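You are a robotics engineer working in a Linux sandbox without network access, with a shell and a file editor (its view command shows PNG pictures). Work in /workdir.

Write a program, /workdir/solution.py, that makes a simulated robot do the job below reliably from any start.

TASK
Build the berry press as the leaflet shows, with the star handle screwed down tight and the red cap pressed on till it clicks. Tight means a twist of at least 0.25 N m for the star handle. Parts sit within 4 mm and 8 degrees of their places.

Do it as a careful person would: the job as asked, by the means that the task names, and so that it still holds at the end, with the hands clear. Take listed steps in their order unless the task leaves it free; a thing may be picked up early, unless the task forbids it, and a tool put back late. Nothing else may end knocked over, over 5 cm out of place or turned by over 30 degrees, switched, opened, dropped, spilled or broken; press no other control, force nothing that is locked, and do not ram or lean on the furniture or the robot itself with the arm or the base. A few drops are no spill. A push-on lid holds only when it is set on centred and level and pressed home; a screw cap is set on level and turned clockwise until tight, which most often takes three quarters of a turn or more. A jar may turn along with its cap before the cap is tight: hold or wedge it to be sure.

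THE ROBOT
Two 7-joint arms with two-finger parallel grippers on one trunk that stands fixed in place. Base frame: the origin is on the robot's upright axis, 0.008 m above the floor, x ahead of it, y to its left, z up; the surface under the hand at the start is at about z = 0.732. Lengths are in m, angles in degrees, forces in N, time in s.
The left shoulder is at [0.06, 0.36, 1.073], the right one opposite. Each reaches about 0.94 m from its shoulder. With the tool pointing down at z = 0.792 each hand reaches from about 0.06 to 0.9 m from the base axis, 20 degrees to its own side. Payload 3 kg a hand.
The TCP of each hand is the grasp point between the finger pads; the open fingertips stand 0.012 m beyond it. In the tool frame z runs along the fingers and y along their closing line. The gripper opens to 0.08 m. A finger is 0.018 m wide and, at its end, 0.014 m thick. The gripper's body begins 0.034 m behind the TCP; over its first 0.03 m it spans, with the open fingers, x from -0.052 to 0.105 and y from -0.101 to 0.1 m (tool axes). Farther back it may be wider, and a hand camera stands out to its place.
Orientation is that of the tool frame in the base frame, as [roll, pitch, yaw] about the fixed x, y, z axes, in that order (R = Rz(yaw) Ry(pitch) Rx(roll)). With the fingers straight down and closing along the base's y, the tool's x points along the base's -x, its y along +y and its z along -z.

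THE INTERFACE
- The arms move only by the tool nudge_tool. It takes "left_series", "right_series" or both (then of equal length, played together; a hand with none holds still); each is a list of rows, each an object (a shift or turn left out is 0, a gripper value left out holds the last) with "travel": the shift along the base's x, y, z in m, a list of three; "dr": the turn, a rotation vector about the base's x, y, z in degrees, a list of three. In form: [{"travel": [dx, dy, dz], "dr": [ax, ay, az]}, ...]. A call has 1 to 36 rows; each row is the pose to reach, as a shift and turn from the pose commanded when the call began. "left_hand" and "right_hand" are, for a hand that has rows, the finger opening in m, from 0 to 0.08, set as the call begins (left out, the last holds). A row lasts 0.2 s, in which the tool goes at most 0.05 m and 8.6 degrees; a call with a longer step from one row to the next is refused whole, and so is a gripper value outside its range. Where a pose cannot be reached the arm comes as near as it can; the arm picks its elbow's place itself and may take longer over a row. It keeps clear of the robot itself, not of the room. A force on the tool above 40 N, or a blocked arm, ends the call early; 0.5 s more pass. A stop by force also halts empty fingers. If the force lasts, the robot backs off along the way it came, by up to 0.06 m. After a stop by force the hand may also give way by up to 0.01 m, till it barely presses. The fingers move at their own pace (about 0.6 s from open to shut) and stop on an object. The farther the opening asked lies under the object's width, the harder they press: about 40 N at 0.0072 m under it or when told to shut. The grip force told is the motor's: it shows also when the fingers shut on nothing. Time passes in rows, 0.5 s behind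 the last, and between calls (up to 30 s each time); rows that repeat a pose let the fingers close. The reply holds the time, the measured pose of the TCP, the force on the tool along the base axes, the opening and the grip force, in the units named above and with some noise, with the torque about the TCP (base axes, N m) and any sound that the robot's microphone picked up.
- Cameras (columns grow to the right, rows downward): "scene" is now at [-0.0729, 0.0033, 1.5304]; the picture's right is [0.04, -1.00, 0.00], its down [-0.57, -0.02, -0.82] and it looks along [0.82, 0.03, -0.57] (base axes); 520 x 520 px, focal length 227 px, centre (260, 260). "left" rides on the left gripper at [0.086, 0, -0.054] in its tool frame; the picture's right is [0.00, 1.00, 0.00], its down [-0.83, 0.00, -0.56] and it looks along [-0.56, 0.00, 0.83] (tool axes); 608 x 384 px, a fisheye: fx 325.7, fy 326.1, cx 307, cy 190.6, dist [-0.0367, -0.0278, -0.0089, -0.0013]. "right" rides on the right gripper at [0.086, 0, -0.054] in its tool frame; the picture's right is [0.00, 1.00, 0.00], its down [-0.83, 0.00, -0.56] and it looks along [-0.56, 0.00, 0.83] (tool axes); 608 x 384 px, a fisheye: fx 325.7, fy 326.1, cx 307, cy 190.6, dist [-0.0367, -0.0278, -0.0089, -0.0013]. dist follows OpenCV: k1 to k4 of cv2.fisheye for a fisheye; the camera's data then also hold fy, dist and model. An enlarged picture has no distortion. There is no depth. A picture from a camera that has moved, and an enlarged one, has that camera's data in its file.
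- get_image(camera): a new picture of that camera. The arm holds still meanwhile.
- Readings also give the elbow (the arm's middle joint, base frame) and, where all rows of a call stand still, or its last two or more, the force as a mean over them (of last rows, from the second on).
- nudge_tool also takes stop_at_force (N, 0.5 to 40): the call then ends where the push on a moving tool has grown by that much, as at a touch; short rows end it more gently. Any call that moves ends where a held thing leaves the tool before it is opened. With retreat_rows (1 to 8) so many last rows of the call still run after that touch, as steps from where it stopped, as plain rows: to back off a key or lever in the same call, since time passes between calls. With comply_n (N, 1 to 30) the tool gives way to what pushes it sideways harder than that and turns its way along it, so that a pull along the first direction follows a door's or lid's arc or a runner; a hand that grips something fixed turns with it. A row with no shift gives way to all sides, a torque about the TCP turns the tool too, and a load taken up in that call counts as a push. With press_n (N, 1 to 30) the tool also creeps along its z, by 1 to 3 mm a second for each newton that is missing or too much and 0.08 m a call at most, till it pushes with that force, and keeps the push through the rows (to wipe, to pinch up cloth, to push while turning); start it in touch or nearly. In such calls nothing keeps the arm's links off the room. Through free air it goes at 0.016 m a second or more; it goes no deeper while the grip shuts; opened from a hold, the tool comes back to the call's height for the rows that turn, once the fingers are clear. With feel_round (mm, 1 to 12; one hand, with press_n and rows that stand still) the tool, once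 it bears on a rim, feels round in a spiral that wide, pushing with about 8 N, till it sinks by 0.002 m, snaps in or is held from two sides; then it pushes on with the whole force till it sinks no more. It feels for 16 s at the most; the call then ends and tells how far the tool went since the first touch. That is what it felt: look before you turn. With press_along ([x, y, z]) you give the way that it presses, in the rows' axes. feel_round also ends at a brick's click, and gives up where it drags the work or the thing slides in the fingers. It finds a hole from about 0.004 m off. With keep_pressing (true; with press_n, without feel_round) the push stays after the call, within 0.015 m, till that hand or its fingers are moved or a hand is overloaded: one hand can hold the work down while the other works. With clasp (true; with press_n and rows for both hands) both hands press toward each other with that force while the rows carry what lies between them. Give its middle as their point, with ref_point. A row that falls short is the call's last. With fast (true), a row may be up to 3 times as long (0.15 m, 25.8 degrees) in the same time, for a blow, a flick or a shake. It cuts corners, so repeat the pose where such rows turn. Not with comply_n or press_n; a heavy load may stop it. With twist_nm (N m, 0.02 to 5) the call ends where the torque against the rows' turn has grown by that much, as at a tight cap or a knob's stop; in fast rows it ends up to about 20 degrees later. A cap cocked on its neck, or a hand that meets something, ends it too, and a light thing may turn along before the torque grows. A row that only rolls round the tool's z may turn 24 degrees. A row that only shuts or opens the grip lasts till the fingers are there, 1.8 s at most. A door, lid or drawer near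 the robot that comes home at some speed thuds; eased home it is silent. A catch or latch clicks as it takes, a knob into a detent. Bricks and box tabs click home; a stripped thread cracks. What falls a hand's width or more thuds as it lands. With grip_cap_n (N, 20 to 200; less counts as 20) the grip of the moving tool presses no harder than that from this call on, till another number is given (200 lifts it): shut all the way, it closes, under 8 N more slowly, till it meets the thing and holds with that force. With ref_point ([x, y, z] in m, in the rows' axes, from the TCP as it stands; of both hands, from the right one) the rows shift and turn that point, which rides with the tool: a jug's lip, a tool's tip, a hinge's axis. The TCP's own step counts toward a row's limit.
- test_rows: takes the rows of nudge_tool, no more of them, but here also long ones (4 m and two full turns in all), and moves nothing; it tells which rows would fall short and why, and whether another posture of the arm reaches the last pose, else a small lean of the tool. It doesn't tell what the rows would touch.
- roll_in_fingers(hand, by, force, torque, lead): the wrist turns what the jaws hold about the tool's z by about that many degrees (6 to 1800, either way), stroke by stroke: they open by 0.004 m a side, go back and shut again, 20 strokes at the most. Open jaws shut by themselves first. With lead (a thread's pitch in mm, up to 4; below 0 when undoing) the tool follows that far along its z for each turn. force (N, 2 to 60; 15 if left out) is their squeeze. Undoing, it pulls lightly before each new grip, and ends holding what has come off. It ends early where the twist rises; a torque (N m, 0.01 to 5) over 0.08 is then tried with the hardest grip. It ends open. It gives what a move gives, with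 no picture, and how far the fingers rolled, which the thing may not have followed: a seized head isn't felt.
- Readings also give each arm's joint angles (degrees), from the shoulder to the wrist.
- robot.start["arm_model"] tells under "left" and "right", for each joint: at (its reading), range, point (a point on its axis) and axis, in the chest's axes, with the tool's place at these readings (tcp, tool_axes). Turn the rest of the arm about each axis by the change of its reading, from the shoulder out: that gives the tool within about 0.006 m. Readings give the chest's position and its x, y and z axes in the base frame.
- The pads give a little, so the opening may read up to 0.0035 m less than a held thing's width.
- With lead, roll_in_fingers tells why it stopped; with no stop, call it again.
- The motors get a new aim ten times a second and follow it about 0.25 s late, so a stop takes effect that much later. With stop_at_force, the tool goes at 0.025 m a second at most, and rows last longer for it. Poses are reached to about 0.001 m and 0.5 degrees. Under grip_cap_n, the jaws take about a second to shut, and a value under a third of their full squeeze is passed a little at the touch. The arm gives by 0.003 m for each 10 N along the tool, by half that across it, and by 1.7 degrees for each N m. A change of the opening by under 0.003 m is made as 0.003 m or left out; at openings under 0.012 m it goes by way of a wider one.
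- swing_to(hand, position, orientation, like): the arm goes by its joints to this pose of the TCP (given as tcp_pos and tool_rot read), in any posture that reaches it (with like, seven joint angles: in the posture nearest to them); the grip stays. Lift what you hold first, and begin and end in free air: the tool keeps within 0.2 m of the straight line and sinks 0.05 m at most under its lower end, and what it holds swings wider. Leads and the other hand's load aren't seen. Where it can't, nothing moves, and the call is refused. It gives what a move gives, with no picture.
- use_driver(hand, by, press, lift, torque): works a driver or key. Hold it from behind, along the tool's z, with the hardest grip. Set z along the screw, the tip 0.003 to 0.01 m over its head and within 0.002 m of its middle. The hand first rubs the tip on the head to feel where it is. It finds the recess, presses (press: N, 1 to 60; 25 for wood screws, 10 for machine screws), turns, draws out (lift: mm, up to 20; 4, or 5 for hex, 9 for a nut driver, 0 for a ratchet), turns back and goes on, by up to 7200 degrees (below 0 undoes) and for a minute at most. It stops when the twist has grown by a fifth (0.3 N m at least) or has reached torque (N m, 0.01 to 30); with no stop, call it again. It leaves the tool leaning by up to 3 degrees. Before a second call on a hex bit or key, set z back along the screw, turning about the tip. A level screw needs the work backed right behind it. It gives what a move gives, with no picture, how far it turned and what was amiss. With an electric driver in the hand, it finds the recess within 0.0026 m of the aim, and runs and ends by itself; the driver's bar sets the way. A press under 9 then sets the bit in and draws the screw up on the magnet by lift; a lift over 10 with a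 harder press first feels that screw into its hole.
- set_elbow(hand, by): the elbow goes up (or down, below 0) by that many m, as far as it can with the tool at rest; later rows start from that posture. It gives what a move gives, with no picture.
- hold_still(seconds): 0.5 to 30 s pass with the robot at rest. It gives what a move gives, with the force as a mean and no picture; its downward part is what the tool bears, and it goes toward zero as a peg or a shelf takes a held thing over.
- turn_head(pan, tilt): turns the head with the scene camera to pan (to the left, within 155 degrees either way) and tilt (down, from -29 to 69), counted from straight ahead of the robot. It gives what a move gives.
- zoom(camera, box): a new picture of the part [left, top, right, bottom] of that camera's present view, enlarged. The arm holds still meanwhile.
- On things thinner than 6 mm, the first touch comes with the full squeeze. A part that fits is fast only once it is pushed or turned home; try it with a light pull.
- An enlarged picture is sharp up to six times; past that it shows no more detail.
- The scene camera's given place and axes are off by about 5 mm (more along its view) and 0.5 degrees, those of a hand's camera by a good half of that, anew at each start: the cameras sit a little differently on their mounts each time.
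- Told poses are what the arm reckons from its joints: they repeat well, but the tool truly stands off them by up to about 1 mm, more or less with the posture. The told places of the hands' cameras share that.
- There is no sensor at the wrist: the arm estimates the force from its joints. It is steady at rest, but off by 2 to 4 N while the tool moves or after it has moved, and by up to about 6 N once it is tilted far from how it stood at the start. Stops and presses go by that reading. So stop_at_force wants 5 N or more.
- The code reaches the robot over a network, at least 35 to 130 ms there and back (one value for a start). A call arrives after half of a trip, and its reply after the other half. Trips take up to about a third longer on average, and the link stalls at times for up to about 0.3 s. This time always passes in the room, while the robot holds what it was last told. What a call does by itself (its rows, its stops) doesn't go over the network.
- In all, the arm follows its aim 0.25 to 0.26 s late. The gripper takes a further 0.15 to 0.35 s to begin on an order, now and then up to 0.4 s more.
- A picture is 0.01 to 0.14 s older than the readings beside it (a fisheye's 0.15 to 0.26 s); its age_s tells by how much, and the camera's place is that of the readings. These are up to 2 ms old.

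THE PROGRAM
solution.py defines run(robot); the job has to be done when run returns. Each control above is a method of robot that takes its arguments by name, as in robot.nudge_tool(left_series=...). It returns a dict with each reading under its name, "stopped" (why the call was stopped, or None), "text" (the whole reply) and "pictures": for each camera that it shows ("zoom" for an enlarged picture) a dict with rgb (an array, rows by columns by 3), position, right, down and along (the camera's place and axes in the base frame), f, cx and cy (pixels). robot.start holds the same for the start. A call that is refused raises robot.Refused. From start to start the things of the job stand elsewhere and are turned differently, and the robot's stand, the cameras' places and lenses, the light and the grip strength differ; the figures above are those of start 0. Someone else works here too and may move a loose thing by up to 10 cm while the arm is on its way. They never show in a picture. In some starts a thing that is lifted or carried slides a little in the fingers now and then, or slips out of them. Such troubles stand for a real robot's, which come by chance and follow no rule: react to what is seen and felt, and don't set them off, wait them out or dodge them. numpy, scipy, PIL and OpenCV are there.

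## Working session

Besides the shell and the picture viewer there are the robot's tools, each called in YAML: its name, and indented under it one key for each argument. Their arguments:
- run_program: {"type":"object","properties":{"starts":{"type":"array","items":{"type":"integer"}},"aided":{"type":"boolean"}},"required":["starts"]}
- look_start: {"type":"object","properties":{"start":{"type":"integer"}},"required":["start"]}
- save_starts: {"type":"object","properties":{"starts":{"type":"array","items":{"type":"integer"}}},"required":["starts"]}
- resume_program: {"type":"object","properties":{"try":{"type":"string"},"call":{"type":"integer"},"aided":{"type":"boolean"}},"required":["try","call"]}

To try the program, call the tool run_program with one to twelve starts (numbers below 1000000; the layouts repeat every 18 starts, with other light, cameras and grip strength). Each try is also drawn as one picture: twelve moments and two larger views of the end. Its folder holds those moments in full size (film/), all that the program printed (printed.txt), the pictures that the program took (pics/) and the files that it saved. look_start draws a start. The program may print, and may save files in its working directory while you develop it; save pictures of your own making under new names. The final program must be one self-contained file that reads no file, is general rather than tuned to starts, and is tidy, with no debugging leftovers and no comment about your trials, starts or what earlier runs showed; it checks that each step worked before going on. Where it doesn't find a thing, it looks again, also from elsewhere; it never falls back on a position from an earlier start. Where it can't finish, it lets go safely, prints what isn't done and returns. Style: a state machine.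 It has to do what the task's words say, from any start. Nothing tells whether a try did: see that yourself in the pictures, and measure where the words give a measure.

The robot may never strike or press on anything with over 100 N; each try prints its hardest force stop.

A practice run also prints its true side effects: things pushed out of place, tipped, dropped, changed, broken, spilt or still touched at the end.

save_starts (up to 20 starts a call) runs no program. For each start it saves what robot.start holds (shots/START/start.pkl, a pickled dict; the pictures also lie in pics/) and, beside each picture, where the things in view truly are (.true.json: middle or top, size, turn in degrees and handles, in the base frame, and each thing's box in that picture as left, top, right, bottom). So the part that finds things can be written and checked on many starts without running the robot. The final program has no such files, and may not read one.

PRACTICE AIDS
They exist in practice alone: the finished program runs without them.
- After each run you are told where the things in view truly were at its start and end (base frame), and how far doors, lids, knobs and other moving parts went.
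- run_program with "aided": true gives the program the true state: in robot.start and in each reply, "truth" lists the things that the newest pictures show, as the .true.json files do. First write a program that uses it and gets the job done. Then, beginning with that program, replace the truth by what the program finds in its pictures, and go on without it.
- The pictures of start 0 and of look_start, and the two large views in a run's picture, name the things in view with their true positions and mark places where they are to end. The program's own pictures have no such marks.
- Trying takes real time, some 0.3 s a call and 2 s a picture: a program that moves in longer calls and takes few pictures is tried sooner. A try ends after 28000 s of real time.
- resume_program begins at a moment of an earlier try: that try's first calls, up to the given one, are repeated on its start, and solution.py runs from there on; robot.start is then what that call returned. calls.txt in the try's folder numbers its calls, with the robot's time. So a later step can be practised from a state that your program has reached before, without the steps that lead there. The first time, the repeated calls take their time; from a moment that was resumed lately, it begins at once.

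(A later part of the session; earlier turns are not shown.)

```bash
cd /workdir && wc -l src/*.py dev/debug.py && cat src/a_head.py src/c_parts.py
```

```text
  108 src/a_head.py
  129 src/b_shapes.py
  141 src/c_parts.py
  254 src/d_vision.py
   72 src/e_kin.py
  216 src/f_arm.py
  156 src/g_scene.py
  464 src/h_build.py
   65 dev/debug.py
 1605 total
"""Build the berry press: staves, hoop, plate, spacer, washer, star handle, cap.

Every part is known by its shape. The head camera finds it roughly and a hand
camera fits the shape to the picture's edges: where the part lies, how it sits
in the fingers, and whether it ended in its place. Grips and paths are chosen
against the arms' reach and a model of everything seen so far. The class Build
at the end is the state machine. Lengths are in m, angles in degrees, and poses
are 4 x 4 matrices in the base frame unless said otherwise.
"""
from copy import copy
from dataclasses import dataclass
from functools import cache
from itertools import combinations, islice, product

import cv2
import numpy as np
from numpy.linalg import inv, norm
from scipy.spatial import ConvexHull, KDTree
from scipy.spatial.distance import cdist
from scipy.spatial.transform import Rotation

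MM = 0.001
UP = np.array([0.0, 0.0, 1.0])


# --------------------------------------------------------------------- poses

def shift(x=0.0, y=0.0, z=0.0):
    pose = np.eye(4)
    pose[:3, 3] = x, y, z
    return pose


def turn(axis, degrees):
    pose = np.eye(4)
    pose[:3, :3] = Rotation.from_euler(axis, degrees, degrees=True).as_matrix()
    return pose


def leaning(heading, lean):
    """A tool that points down and by `lean` towards the heading, its camera on that side."""
    return turn("z", heading) @ turn("y", -lean) @ turn("x", 180)


def carry(pose, points):
    """The points of a frame, seen from outside it."""
    return np.asarray(points) @ pose[:3, :3].T + pose[:3, 3]


def within(pose, points):
    """Outside points, seen from within a frame."""
    return (np.asarray(points) - pose[:3, 3]) @ pose[:3, :3]


def nudged(pose, travel=(0, 0, 0), spin=(0, 0, 0)):
    """The pose, shifted and spun (a rotation vector, radians) about its own origin."""
    result = pose.copy()
    result[:3, :3] = cv2.Rodrigues(np.array(spin, float))[0] @ pose[:3, :3]
    result[:3, 3] += travel
    return result


def raised(pose, height):
    return nudged(pose, UP * height)


def placed(pose, point):
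    return nudged(pose, np.asarray(point) - pose[:3, 3])


def change(first, second):
    """The travel and spin that lead from one pose to another."""
    spin = Rotation.from_matrix(second[:3, :3] @ first[:3, :3].T).as_rotvec()
    return second[:3, 3] - first[:3, 3], spin


def through(poses, step=0.04, degrees=7.5):
    """Evenly spaced poses along a path, after its first one."""
    legs = [change(first, second) for first, second in zip(poses, poses[1:])]
    lengths = [max(norm(travel) / step, np.degrees(norm(spin)) / degrees, 1e-6) for travel, spin in legs]
    marks = np.cumsum([0] + lengths)
    path = []
    for done in np.interp(spaced(0, marks[-1], 1)[1:], marks, range(len(poses))):
        leg = min(int(done), len(legs) - 1)
        path.append(nudged(poses[leg], *np.multiply(legs[leg], done - leg)))
    return path


def unit(vectors):
    return vectors / np.maximum(norm(vectors, axis=-1, keepdims=True), 1e-12)


def angle(first, second):
    return np.degrees(np.arccos(np.clip(unit(first) @ unit(second), -1, 1)))


def bearing(vector):
    return np.degrees(np.arctan2(vector[1], vector[0]))


def spaced(first, last, step):
    return np.linspace(first, last, int(np.ceil(norm(np.subtract(last, first)) / step)) + 1)


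def lattice(*axes):
    return np.stack(np.meshgrid(*axes, indexing="ij"), -1).reshape(-1, len(axes))


# ------------------------------------------------------------------ the parts
# The pan's origin is the middle of its underside, that of every other part its centre.

@dataclass(eq=False)
class Thing:
    shape: Shape
    pose: np.ndarray = None

    @property
    def place(self):
        return self.pose[:3, 3]

    @property
    def skin(self):
        return carry(self.pose, self.shape.skin)

    def gap(self, points, most=0.03):
        return self.shape.gap(within(self.pose, points), most)

    def hides(self, points, eye):
        return self.shape.hides(within(self.pose, points), within(self.pose, eye))


@dataclass(eq=False)
class Hold:
    tool: np.ndarray        # the tool's pose in the frame of the upright part
    width: float
    cost: float


@dataclass(eq=False)
class Kind:
    name: str
    shape: Shape
    turns: list             # the turns that leave it as it is
    holds: list
    rests: list             # the ways it can lie on a level top, upright first
    seats: list = ()        # where it belongs, in the pan's frame
    entry: float = 0.0      # from how far above its seat it is guided
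    drop: float = 0.0       # from how far above its seat it may be let go
    proud: float = 0.0      # how far above its seat it stays till it is fastened
    clarity: float = 0.6    # the share of its edges that a picture has to bear out


@dataclass(eq=False)
class Part(Thing):
    kind: Kind = None
    seat: np.ndarray = None     # the seat that it was given
    last_seen: np.ndarray = None
    mounted: bool = False
    fastened: bool = False

    def lose(self, last_seen):
        self.pose, self.last_seen, self.mounted = None, last_seen, False


def turns(count, either_way_up=False):
    flips = (0, 180) if either_way_up else (0,)
    return [turn("x", flip) @ turn("z", 360 * k / count) for flip in flips for k in range(count)]


def holds(width, point, heading, costs):
    """Holds across a width at a point (mm), one for each lean that has a cost."""
    return [Hold(shift(*MM * np.array(point)) @ leaning(heading, lean), width * MM, cost)
            for lean, cost in costs.items()]


def rests(height, tipped=(0, 0), headings=(0,)):
    return [shift(z=height * MM) @ turn("xyz", (*tipped, heading)) for heading in headings]


def any_rests(kind):
    """Poses every way up, each with the part's lowest point at height 0."""
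    spins = np.random.default_rng(0).normal(size=(6000 // len(kind.turns), 4))
    poses = [nudged(np.eye(4), spin=spin) for spin in Rotation.from_quat(spins).as_rotvec()]
    return [raised(pose, -carry(pose, kind.shape.skin)[:, 2].min()) for pose in poses]


SLOT = np.array([[41, -15, 30], [51, -15, 30], [51, 15, 30], [41, 15, 30]])
SPOUT_AND_POSTS = Shape(
    Block([lattice((-12, 12), [-82], (10, 24)), lattice((-7, 7), [-108], (10, 20))]),
    *(Tube(4.2, 12, 66, at=polar(59.6, 22.5 + 90 * k)) for k in range(4)))
STAVE_CORNERS = np.vstack([lattice((-4.5, 4.5), (-14.5, 14.5), (-41.2, 41.2)),
                           lattice((-2.6, 2.6), (-12.5, 12.5), (-45, 45))])
# At these leans the spindle passes between the gripper's body and its camera.
ROUND_SPINDLE = {46: 0, 54: 0.4}
ANY_LEAN = {**ROUND_SPINDLE, 22: 0.3, 0: 0.3}

PAN = Kind(
    "pan",
    Shape(Tube(83.8, 11, 24, bore=78.8), Tube(79.5, 0, 12, crown=83.5), *SPOUT_AND_POSTS.solids,
          Block([polar(59.3, 22.5 + 45 * k, z) for k in range(8) for z in (12, 30)]),
          Tube(5.7, 30, 141), Tube(4.2, 140, 168), Tube(4.2, 168, 170, crown=2.8),
          marks=[carry(pose, SLOT[[side - 1, side]]) for pose in turns(8) for side in range(4)]),
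    turns(24), holds(11.4, (0, 0, 90), 0, {48: 0}), rests(0, headings=(0, 15, 30)), clarity=0.5)
STAVE = Kind(
    "stave", Shape(Block(STAVE_CORNERS)), turns(2, True),
    holds(9, (0, -5.5, 37), 90, {38: 0}) + holds(9, (0, -2, 38), 90, {46: 0.3, 54: 1, -46: 2})
    + holds(9, (0, -10, 36), 90, {31: 0.4})
    + holds(29, (-11, 0, 36), 180, {-35: 3, -50: 3, -65: 3}) + holds(29, (-9, 0, 36), 0, {70: 3.5}),
    rests(4.5, (0, 90), range(0, 180, 9)) + rests(14.5, (90, 0), range(0, 180, 12)),
    [pose @ shift(0.046, 0, 0.057) for pose in turns(8)], entry=0.018, drop=0.012)
HOOP = Kind(
    "hoop", Shape(Tube(57.4, -9, 9, bore=54.5)), turns(24, True),
    holds(4.4, (0, -56, 11), 0, ROUND_SPINDLE) + holds(4.4, (0, 56, 11), 0, ROUND_SPINDLE),
    rests(9), [shift(z=0.075)], entry=0.036, drop=0.034)
PLATE = Kind(
    "pressing plate", Shape(Tube(39, -18, -8.8, bore=6.5), Tube(14, -8.8, 21, bore=6.5)), turns(24),
    holds(28, (0, 0, 14), 0, ROUND_SPINDLE),
    rests(21), [shift(z=0.051)], entry=0.140, drop=0.07)
SPACER = Kind(
    "spacer", Shape(Tube(22.8, -21.7, 21.7, bore=6.7)), turns(24, True),
    holds(46, (0, 0, 15), 0, {**ROUND_SPINDLE, -46: 1.5}),
    rests(22) + rests(23, (0, 90), range(0, 180, 15)), [shift(z=0.094)], entry=0.098, drop=0.02)
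WASHER = Kind(
    "washer", Shape(Tube(14.7, -5, 5, bore=7.4)), turns(24, True),
    holds(30, (0, 0, 10.5), 0, {**ROUND_SPINDLE, 22: 0.3}) + holds(30, (0, 0, 8), 0, {0: 0.3}),
    rests(5) + rests(15, (0, 90), range(0, 180, 15)), [shift(z=0.121)], entry=0.054, drop=0.025)
HANDLE = Kind(
    "star handle",
    Shape(Tube(13.5, -12, -3.5, bore=6.4), Tube(20.7, -4, 12, bore=6.4),
          *(Tube(6.4, -4, 12, at=polar(19.6, 60 * k)) for k in range(6))),
    turns(6), holds(48, (0, 0, 7), 0, ANY_LEAN),
    rests(12, headings=(0, 20, 40)) + rests(24, (90, 0), range(0, 360, 20)),
    [shift(z=0.138)], entry=0.044, drop=0.016, proud=0.008, clarity=0.52)
CAP = Kind(
    "red cap", Shape(Tube(9, -10, 6, bore=5), Tube(9, 6, 10, crown=4.8)), turns(24),
    holds(18, (0, 0, 8), 0, ANY_LEAN) + holds(18, (-6.5, 0, 3), 180, {-35: 1.5, -50: 1.5, -65: 1.5}),
    rests(10) + rests(9, (0, 90), range(0, 360, 20)), [shift(z=0.168)], entry=0.012, drop=0.005, proud=0.002)

# The board's origin is the middle of its top, with x to the back and the rack on the left.
BOARD = box((-128, 128), (-390, 390), (-9, 0))
TABLE = box((-700, 500), (-900, 900), (-400, -9))
LEAFLET_CORNERS = np.vstack([lattice((-96, 96), (-210, 210), [0]), lattice((54, 57), (-210, 210), [265])])
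LEAFLET = Shape(Block(LEAFLET_CORNERS))
BEHIND_BOARD = Block([lattice((135, 500), (-600, 30), [-9]), lattice((285, 500), (-600, 30), [270])])
HOLDERS = lattice(145 + 52 * np.arange(4), (-50, 50))[:, ::-1]
RACK = Shape(*(box((x - 22, x + 22), (y - 10, y + 10), (0, 14)) for x, y in HOLDERS))
BOARD_WITH_STAVES = Shape(BOARD, *(Block(carry(shift(x, y, 45) @ turn("z", 90), STAVE_CORNERS)) for x, y in HOLDERS))
```

```bash
cd /workdir && cat src/h_build.py
```

```text
# ---------------------------------------------------------- the state machine

HOVER = 0.05        # how far above a grip the hand waits
MARGIN = 0.010      # how far above its guide a part waits
PICK_ROOM = 0.014   # how much wider than a part the fingers come down
LET_GO = 0.007      # and how much wider they let go of it
TIGHT = 0.42        # the twist that the handle is given, in N m


def fingertips(radius, height):
    """Poses of the shut hand beside the basket, with the fingertips' inner edge at a radius and height."""
    for heading, lean, outward in (0, 0, 6), (0, 0, 22), (180, 0, 30), *product((90, -90), (32, 48), [18]):
        tool = turn("y", outward) @ leaning(heading, lean)
        corners = carry(tool, lattice((-0.009, 0.009), (-0.014, 0.014), [FINGERTIP]))
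        edge = corners[corners[:, 0] < corners[:, 0].min() + MM].mean(0)
        yield placed(tool, [radius, 0, height] - edge)


class Build:
    """Each state is a method that does one step, checks it and returns the next state."""

    TRIES = 6

    def __init__(self, robot):
        self.link = Link(robot)
        self.scene = Scene(self.link)
        self.arms = [Arm(self.link, side) for side in ("left", "right")]
        self.part = self.hold = self.grasp = None
        self.fallback, self.setbacks = self.survey, 0

    def run(self):
        state = self.survey
        while state:
            try:
                state = state()
            except Trouble as trouble:
                print(f"{state.__name__}: {trouble}")
                self.setbacks += 1
                state = self.recover if self.setbacks < self.TRIES else self.give_up

    # Helpers

    def use(self, arm):
        for other in self.arms:
            if other is not arm:
                other.go_home(self.scene.obstacles())
        self.arm = arm or self.arm

    def look_at(self, part, like, aside=0):
        top = part.place + UP * (part.skin[:, 2].max() - part.place[2] + MM)
        self.arm.go_look(top, 0.12 + part.shape.size / 2.5, like, self.scene.obstacles(), aside)
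        return self.arm.view()

    def look_over(self, point):
        """Two wide views of what lies round a point, by the nearer arm."""
        self.use(min(self.arms, key=lambda arm: norm(point - arm.linkage.shoulder)))
        target, views = np.r_[point[:2], self.scene.bench.place[2] + 0.05], []
        for side in (-60, 60):
            like = leaning(bearing(point - self.arm.linkage.shoulder) + side, 56)
            self.arm.go_look(target, 0.25, like, self.scene.obstacles())
            views.append(self.arm.view())
        return views

    def measure(self, part, views, travel, spin):
        """Fit a part to the views. If they don't show it, it counts as lost."""
        doubt = Doubt(part, travel, spin)
        if fit(doubt, views, self.scene.things()) < part.kind.clarity:
            part.lose(doubt.start)
            raise Trouble(f"the {part.kind.name} is not where it should be")

    def check_seat(self, part, fall=0.0):
        """Look at a part that may have fallen some way towards its seat, and tell its misfit."""
        part.pose = raised(part.pose, -0.7 * fall)
        views = [self.look_at(part, self.arm.pose, aside) for aside in (0, 25)]
        self.scene.track_pan(views)
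        self.measure(part, views, (2, 2, 2 + 0.4 * fall / MM), (5, 5, 20 if part.kind is HANDLE else 2))
        return self.scene.misfit(part)

    def pick_stance(self, arm, part, hold, limit=np.inf):
        tools = [part.pose @ turned @ hold.tool for turned in part.kind.turns]
        return arm.stance(tools, hold.width + PICK_ROOM, self.scene.obstacles(part), MM * np.arange(4), HOVER, limit)

    def put_stance(self, arm, part, hold, limit=np.inf):
        """The stance in which a part gets to the first free seat that its hold allows."""
        kind, obstacles = part.kind, self.scene.obstacles(part)
        for seat in self.scene.free_seats(kind):
            tools = [self.scene.pan.pose @ seat @ turned @ hold.tool for turned in kind.turns]
            stance = arm.stance(tools, hold.width + LET_GO, obstacles, spaced(kind.proud + MM, kind.drop, 1.5 * MM),
                                kind.entry + MARGIN, limit)
            if stance:
                return stance
        return Stance()

    def park_stance(self, arm, part, hold, limit=np.inf):
        """The stance in which a part is stood down upright, to be taken anew."""
        tools = [stand @ turned @ hold.tool for stand in self.scene.stands(part.kind) for turned in part.kind.turns]
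        return arm.stance(tools, hold.width + LET_GO, self.scene.obstacles(part), MM * np.arange(1, 9), HOVER, limit)

    def plan(self, part):
        """Choose the arm, hold and grasp that get a part to its seat most easily, or else to a handier place."""
        for goal_stance in self.put_stance, self.park_stance:
            least, choice = np.inf, None
            for hold, arm in product(part.kind.holds, self.arms):
                cost = hold.cost + 0.7 * (arm is not self.arm)
                grasp = self.pick_stance(arm, part, hold, least - cost) if cost < least else Stance()
                cost += grasp.cost
                if cost < least:
                    cost += goal_stance(arm, part, hold, least - cost).cost
                if cost < least:
                    least, choice = cost, (arm, hold, grasp)
            if choice:
                arm, self.hold, self.grasp = choice
                return self.use(arm)
        part.lose(part.pose)
        raise Trouble(f"there is no way to take the {part.kind.name}")

    def hover_pose(self, tool):
        """Where the open fingers wait before they go down on both sides of a part."""
        return nudged(tool, HOVER * unit(UP - tool[2, 1] * tool[:3, 1]))

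    def take(self, part, tool, width):
        """Go down from the hover, and close the fingers on a part."""
        self.arm.move(nudged(tool, 0.6 * change(tool, self.hover_pose(tool))[0]), width + PICK_ROOM)
        if self.arm.lower(tool) > 3 * MM:
            raise Trouble(f"the hand met something on its way to the {part.kind.name}")
        self.arm.grip(0)
        self.check_grip(part, width)

    def check_grip(self, part, width):
        if not max(width - 4.5 * MM, 1.5 * MM) < self.arm.opening < width + 2.5 * MM:
            raise Trouble(f"the {part.kind.name} is not in the fingers")

    def check_load(self):
        """See how the part sits in the fingers. Gives the view and the part as it hangs there."""
        arm, things = self.arm, self.scene.things()
        self.check_grip(self.part, self.hold.width)
        view = arm.view()
        still, slid = (Thing(arm.load.shape, arm.pose @ arm.load.pose) for _ in range(2))
        shares = {still: fit(Doubt(still, (1, 0.4, 1), 0.4, arm.pose), [view], things) + 0.06,
                  slid: fit(Doubt(slid, (4, 0.4, 4), (1, 8, 1), arm.pose), [view], things)}
        held = max(shares, key=shares.get)
        if shares[held] < 0.4:
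            raise Trouble(f"the {self.part.kind.name} is not to be made out in the fingers")
        arm.load.pose = inv(arm.pose) @ held.pose
        self.hold = Hold(inv(arm.load.pose), self.hold.width, 0)
        return view, held

    def let_go(self):
        arm = self.arm
        self.part.pose, arm.load = arm.pose @ arm.load.pose, None
        arm.grip(self.hold.width + LET_GO)
        arm.move(raised(arm.pose, HOVER), step=0.012)

    def take_stock(self):
        """Take the hands away and see with the head camera what has moved. Gives its view."""
        self.use(None)
        view = self.scene.overview()
        if not self.scene.track_pan([view]):
            self.scene.find_pan(view)
        self.scene.take_stock(view, self.arm.load and self.part)
        return view

    def stand_over(self, choices, opening, *touched):
        """Hover over the easiest pose of the first choice of poses that an arm gets to. Gives that pose."""
        obstacles = self.scene.obstacles(*touched)
        for tools in choices:
            stances = {arm: arm.stance(tools, opening, obstacles, [0], HOVER) for arm in self.arms}
            arm = min(stances, key=lambda arm: stances[arm].cost + 0.5 * (arm is not self.arm))
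            if stances[arm]:
                self.use(arm)
                arm.travel(raised(stances[arm].tool, HOVER), stances[arm].joints, self.scene.obstacles(), opening)
                return stances[arm].tool
        raise Trouble("neither arm gets to the press")

    def hardship(self, pans):
        """For each pose of the pan, the strain of the hardest reach that building on it takes."""
        def easiest(arm, tools):
            poses = (np.array(pans)[:, None] @ tools).reshape(-1, 4, 4)
            return arm.linkage.solve(poses)[1].reshape(len(pans), -1).min(1)
        left, right = self.arms
        upright = [shift(z=0.23) @ turned @ leaning(0, 0) for turned in turns(3)]
        plate = [shift(z=0.21) @ turned @ PLATE.holds[0].tool for turned in turns(8)]
        jobs = [easiest(left, [seat @ turned @ STAVE.holds[0].tool for turned in turns(2)]) for seat in STAVE.seats]
        jobs += [easiest(right, plate), np.minimum(easiest(left, upright), easiest(right, upright))]
        return np.max(jobs, 0)

    def best_stand(self):
        """Where on the board the pan is easiest to work on, without moving it needlessly."""
        scene, pan = self.scene, self.scene.pan
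        clutter = scene.obstacles(pan).points[:-1]
        stands, costs = [pan.pose], [-0.8]
        for x, y, degrees in lattice(spaced(-0.08, 0.04, 0.015), spaced(-0.06, 0.06, 0.015), (-15, 0, 15)):
            stand = nudged(placed(pan.pose, carry(scene.bench.pose, [x, y, 0])), spin=np.radians(degrees) * UP)
            room = min(Thing(PAN.shape, pose).gap(clutter).min() for pose in through([pan.pose, stand], 0.03, 20))
            if room > 6 * MM:
                stands.append(stand)
                costs.append(4 * norm(stand[:3, 3] - pan.place) + abs(degrees) / 150 + 10 * (0.03 - room))
        return stands[np.argmin(self.hardship(stands) + costs)]

    # States: getting ready

    def survey(self):
        for arm in self.arms:
            arm.move(arm.home)
        view = self.scene.overview()
        self.scene.find_pan(view)
        self.scene.find_board(view)
        return self.calibrate

    def calibrate(self):
        """Look at the pan from all round, to learn its place and how the cameras sit."""
        scene, views = self.scene, []
        for arm in self.arms:
            ahead = bearing(scene.pan.place - arm.linkage.shoulder)
            for heading, lean in (-80, 0), (-35, 72), (35, 72), (80, 0):
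                arm.go_look(scene.pan.place + 0.06 * UP, 0.26, leaning(ahead + heading, lean), scene.obstacles())
                views.append(arm.view())
            arm.go_home(scene.obstacles())
        overview = scene.overview()
        if calibrate(scene.pan, [overview, *views], scene.things()) < PAN.clarity:
            raise Trouble("the views of the pan do not agree")
        scene.orient_pan(views)
        scene.find_board(overview)
        scene.find_leaflet([scene.glance(), overview])
        scene.take_stock(overview)
        return self.arrange

    def arrange(self):
        """Bring the pan nearer, by its spindle, if some of its slots are out of easy reach."""
        pan, (hold,) = self.scene.pan, PAN.holds
        stand = self.best_stand()
        if stand is pan.pose:
            return self.next_part
        tool = self.stand_over([[pan.pose @ turned @ hold.tool for turned in PAN.turns]], hold.width + PICK_ROOM)
        if not self.scene.track_pan([self.arm.view()]):
            raise Trouble("the pan is not where it was")
        self.take(pan, tool, hold.width)
        goal = stand @ inv(pan.pose) @ self.arm.pose
        self.arm.follow(through([self.arm.pose, raised(self.arm.pose, 0.014), raised(goal, 0.014), goal], 0.006, 2))
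        pan.pose = placed(stand, stand[:3, 3] + change(goal, self.arm.pose)[0] * [1, 1, 0])
        self.arm.grip(hold.width + PICK_ROOM)
        self.arm.move(raised(self.arm.pose, 0.11))
        views = [self.look_at(pan, self.arm.pose, aside) for aside in (0, 20)]
        if fit(Doubt(pan, (6, 6, 0.5), (0.01, 0.01, 10)), views, self.scene.things()) < PAN.clarity:
            raise Trouble("the pan is not where it was set down")
        self.scene.orient_pan(views)
        if np.isinf(self.hardship([pan.pose])[0]):
            raise Trouble("the pan is still out of reach")
        return self.next_part

    # States: one part after the other

    def next_part(self):
        """Go on in the leaflet's order; of the staves, take the handiest."""
        def effort(part):
            if part.pose is None:
                return np.inf
            return min(99, *(self.pick_stance(arm, part, part.kind.holds[0]).cost for arm in self.arms))
        loose = [part for part in self.scene.parts if not part.mounted]
        if not loose:
            return self.finish
        self.part = min((part for part in loose if part.kind is loose[0].kind), key=effort)
        self.fallback = self.find
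        return self.find if self.part.pose is None else self.approach

    def find(self):
        """See what has moved. Look for a lost part where it was last, then all over the table."""
        scene, part = self.scene, self.part
        view = self.take_stock()
        places = [carry(scene.bench.pose, [x, y, 0]) for x, y in product((0.05, -0.2), (0.24, -0.24, 0, 0.42, -0.42))]
        if (part.pose is not None
                or part.last_seen is not None and scene.search_nearby(part, self.look_over(part.last_seen[:3, 3]))
                or scene.search_all_over(part, [view], part.kind.rests)
                or any(other.kind is part.kind and not other.mounted and other.pose is not None for other in scene.parts)
                or any(scene.search_all_over(part, self.look_over(place), part.kind.rests) for place in places)):
            return self.next_part
        raise Trouble(f"the {part.kind.name} is not to be seen")

    def approach(self):
        """Measure the part from two sides, the second time from right above the grip."""
        part = self.part
        large = part.kind in (STAVE, HOOP)
        self.plan(part)
        views = [self.look_at(part, self.grasp.tool, 30)]
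        self.measure(part, views, 4 if large else (7, 7, 4), 3 if large else 12)
        for _ in range(4):
            self.plan(part)
            hover = self.hover_pose(self.grasp.tool)
            if len(views) > 1 and self.arm.is_at(hover, 0.012):
                return self.pick
            self.arm.travel(hover, self.grasp.joints, self.scene.obstacles(), self.hold.width + 2 * PICK_ROOM)
            views.append(self.arm.view())
            self.measure(part, views, 3, 2 if large else 6)
        raise Trouble(f"no grip on the {part.kind.name} could be settled on")

    def pick(self):
        part, arm = self.part, self.arm
        self.take(part, self.grasp.tool, self.hold.width)
        arm.load = Thing(part.shape, inv(arm.pose) @ raised(self.grasp.tool, -self.grasp.lift) @ inv(self.hold.tool))
        part.lose(part.pose)
        arm.move(raised(arm.pose, 0.035), step=0.006)
        self.check_load()
        return self.carry

    def carry(self):
        """Bring the part over its seat, till a picture shows the two in line."""
        part, arm = self.part, self.arm
        for looks in range(5):
            self.grasp = self.put_stance(arm, part, self.hold)
            if not self.grasp:
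                return self.park
            hover = raised(self.grasp.tool, part.kind.entry + MARGIN - self.grasp.lift)
            if looks and arm.is_at(hover, 0.004):
                arm.move(raised(hover, -MARGIN / 2))
                return self.insert
            if arm.is_at(hover, 0.03):
                arm.move(hover, step=0.01)
            else:
                arm.travel(hover, self.grasp.joints, self.scene.obstacles())
            view, held = self.check_load()
            if not self.scene.track_pan([view], [held]):
                self.take_stock()
        raise Trouble(f"the {part.kind.name} could not be lined up with its seat")

    def insert(self):
        part, arm = self.part, self.arm
        self.link.sounds.clear()
        guided = part.kind.entry - self.grasp.lift - 5 * MM
        short = arm.lower(self.grasp.tool)
        if short > guided and part.kind is STAVE:
            arm.follow([arm.pose] * 2, press_n=8, feel_round=5)
            short = arm.pose[2, 3] - self.grasp.tool[2, 3]
        elif guided > short > 3 * MM:
            short = arm.lower(self.grasp.tool, 12)
        self.check_grip(part, self.hold.width)
        if short > max(guided, 1.5 * MM):
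            arm.move(raised(arm.pose, MARGIN))
            raise Trouble(f"the {part.kind.name} caught on the way to its seat")
        self.let_go()
        return self.inspect

    def inspect(self):
        """See whether the part has gone down to its seat."""
        scene, part = self.scene, self.part
        kind = part.kind
        part.seat = min(kind.seats, key=lambda seat: norm(carry(scene.pan.pose, seat[:3, 3]) - part.place))
        beside, above, lean = self.check_seat(part, scene.misfit(part)[1] - kind.proud)
        if kind is HOOP:
            seated = beside < 10 * MM and above < 30 * MM
        else:
            seated = beside < 3.5 * MM and lean < 7 and above < (45 * MM if kind is PLATE else kind.proud + 3 * MM)
        if not seated:
            raise Trouble(f"the {kind.name} sits {beside / MM:.0f} mm beside and {above / MM:.0f} mm above its seat")
        if kind is PLATE:  # leaning staves may hold it up till the spacer comes down on it
            part.pose = scene.pan.pose @ part.seat
        part.mounted, self.setbacks = True, 0
        self.fallback = {HOOP: self.settle, HANDLE: self.screw, CAP: self.press}.get(kind, self.next_part)
        return self.fallback

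    def park(self):
        """Stand the part down, to take it anew with a better grip."""
        stance = self.park_stance(self.arm, self.part, self.hold)
        if not stance:
            raise Trouble(f"there is no place to stand the {self.part.kind.name}")
        self.arm.travel(raised(stance.tool, 0.03), stance.joints, self.scene.obstacles())
        self.arm.lower(stance.tool)
        self.let_go()
        return self.approach

    # States: fastening

    def settle(self):
        """Push the hoop down on its posts where it stands highest, then into the middle."""
        hoop, pan = self.scene.first(HOOP), self.scene.pan
        for _ in range(6):
            beside, above, lean = self.scene.misfit(hoop)
            stuck = above > 2 * MM or lean > 3
            if not stuck and beside < 1.8 * MM:
                return self.next_part
            off = (inv(pan.pose) @ hoop.pose)[:3]
            sides = sorted(turns(8), key=lambda side: side[:3, 0] @ (off[:, 2] if stuck else -off[:, 3]))[:3]
            start = (0.053 + max(sides[0][:3, 0] @ off[:, 3], 0), 0.083) if stuck else (0.062 + beside, 0.078)
            tool = self.stand_over([[pan.pose @ side @ tool for tool in fingertips(*start)] for side in sides], 0, hoop)
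            self.arm.move(raised(tool, max(above, 0) + 0.02))
            self.arm.lower(tool, 12)
            if not stuck:
                inward = unit((pan.place - tool[:3, 3]) * [1, 1, 0])
                self.arm.lower(nudged(tool, (start[0] - HOOP.shape.high[0]) * inward))
                self.arm.move(tool)
            self.arm.move(raised(tool, HOVER))
            self.check_seat(hoop, above)
        raise Trouble("the hoop does not settle on its posts")

    def screw(self):
        part, pan = self.part, self.scene.pan
        width = HANDLE.holds[0].width
        upright = shift(*pan.place[:2], part.place[2] + 5 * MM) @ turn("z", bearing(part.pose[:3, 0]))
        tool = self.stand_over([[upright @ turned @ leaning(0, 0) for turned in turns(6)]], width + PICK_ROOM, part)
        self.take(part, tool, width)
        for _ in range(6):
            reply = self.link.call("roll_in_fingers", hand=self.arm.side, by=720, force=30, torque=TIGHT, lead=1.25)
            if reply["stopped"]:
                break
            self.arm.move(shift(*pan.place[:2], self.arm.pose[2, 3]) @ leaning(bearing(self.arm.pose[:3, 0]), 0))
        self.arm.move(raised(self.arm.pose, HOVER), WIDE_OPEN, step=0.01)
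        above = self.check_seat(part, self.scene.misfit(part)[1])[1]
        if "torque asked for" not in (reply["stopped"] or "") or above > 3.5 * MM:
            raise Trouble("the star handle is not down tight")
        part.fastened = True
        return self.next_part

    def press(self):
        part, pan = self.part, self.scene.pan
        top = pan.pose @ part.seat @ shift(z=CAP.shape.high[2] + CAP.proud + FINGERTIP)
        tool = self.stand_over([[top @ turned @ leaning(0, 0) for turned in turns(12)]], 0, part, pan)
        self.arm.lower(raised(tool, 2 * MM))
        free = self.arm.reading("contact_force")[2]
        for _ in range(14):
            part.fastened = any("snap" in sound or "click" in sound for sound in self.link.sounds)
            if part.fastened or self.arm.reading("contact_force")[2] - free > 32:
                break
            self.arm.move(raised(self.arm.pose, -1.5 * MM))
        self.arm.move(raised(self.arm.pose, HOVER))
        if self.check_seat(part)[1] > 3 * MM or not part.fastened:
            raise Trouble("the red cap has not clicked home")
        return self.next_part

    # States: ends and mishaps

    def finish(self):
        """See that the hoop has kept its place, and take the hands away."""
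        self.fallback = self.finish
        if self.check_seat(self.scene.first(HOOP))[0] > 2.5 * MM:
            self.fallback = self.settle
            raise Trouble("the hoop has shifted")
        self.use(None)
        print("The press is built.")

    def recover(self):
        """Get the hand clear, and take the work up again."""
        arm = self.arm
        if arm.load and arm.opening > 1.5 * MM:
            return self.carry if self.setbacks % 3 else self.park
        if arm.load:
            self.part.lose(arm.pose @ arm.load.pose)
            arm.load = None
        arm.back_off()
        return self.fallback

    def give_up(self):
        """Put down what is held, take the hands away and tell what is left."""
        for step in [self.park] * bool(self.arm.load) + [self.arm.back_off, lambda: self.use(None)]:
            try:
                step()
            except Trouble as trouble:
                print(trouble)
        left = [part.kind.name for part in self.scene.parts
                if not part.mounted or part.kind.proud and not part.fastened]
        print("Not done:", ", ".join(left) or "the hoop is off its place")


def run(robot):
    Build(robot).run()
```

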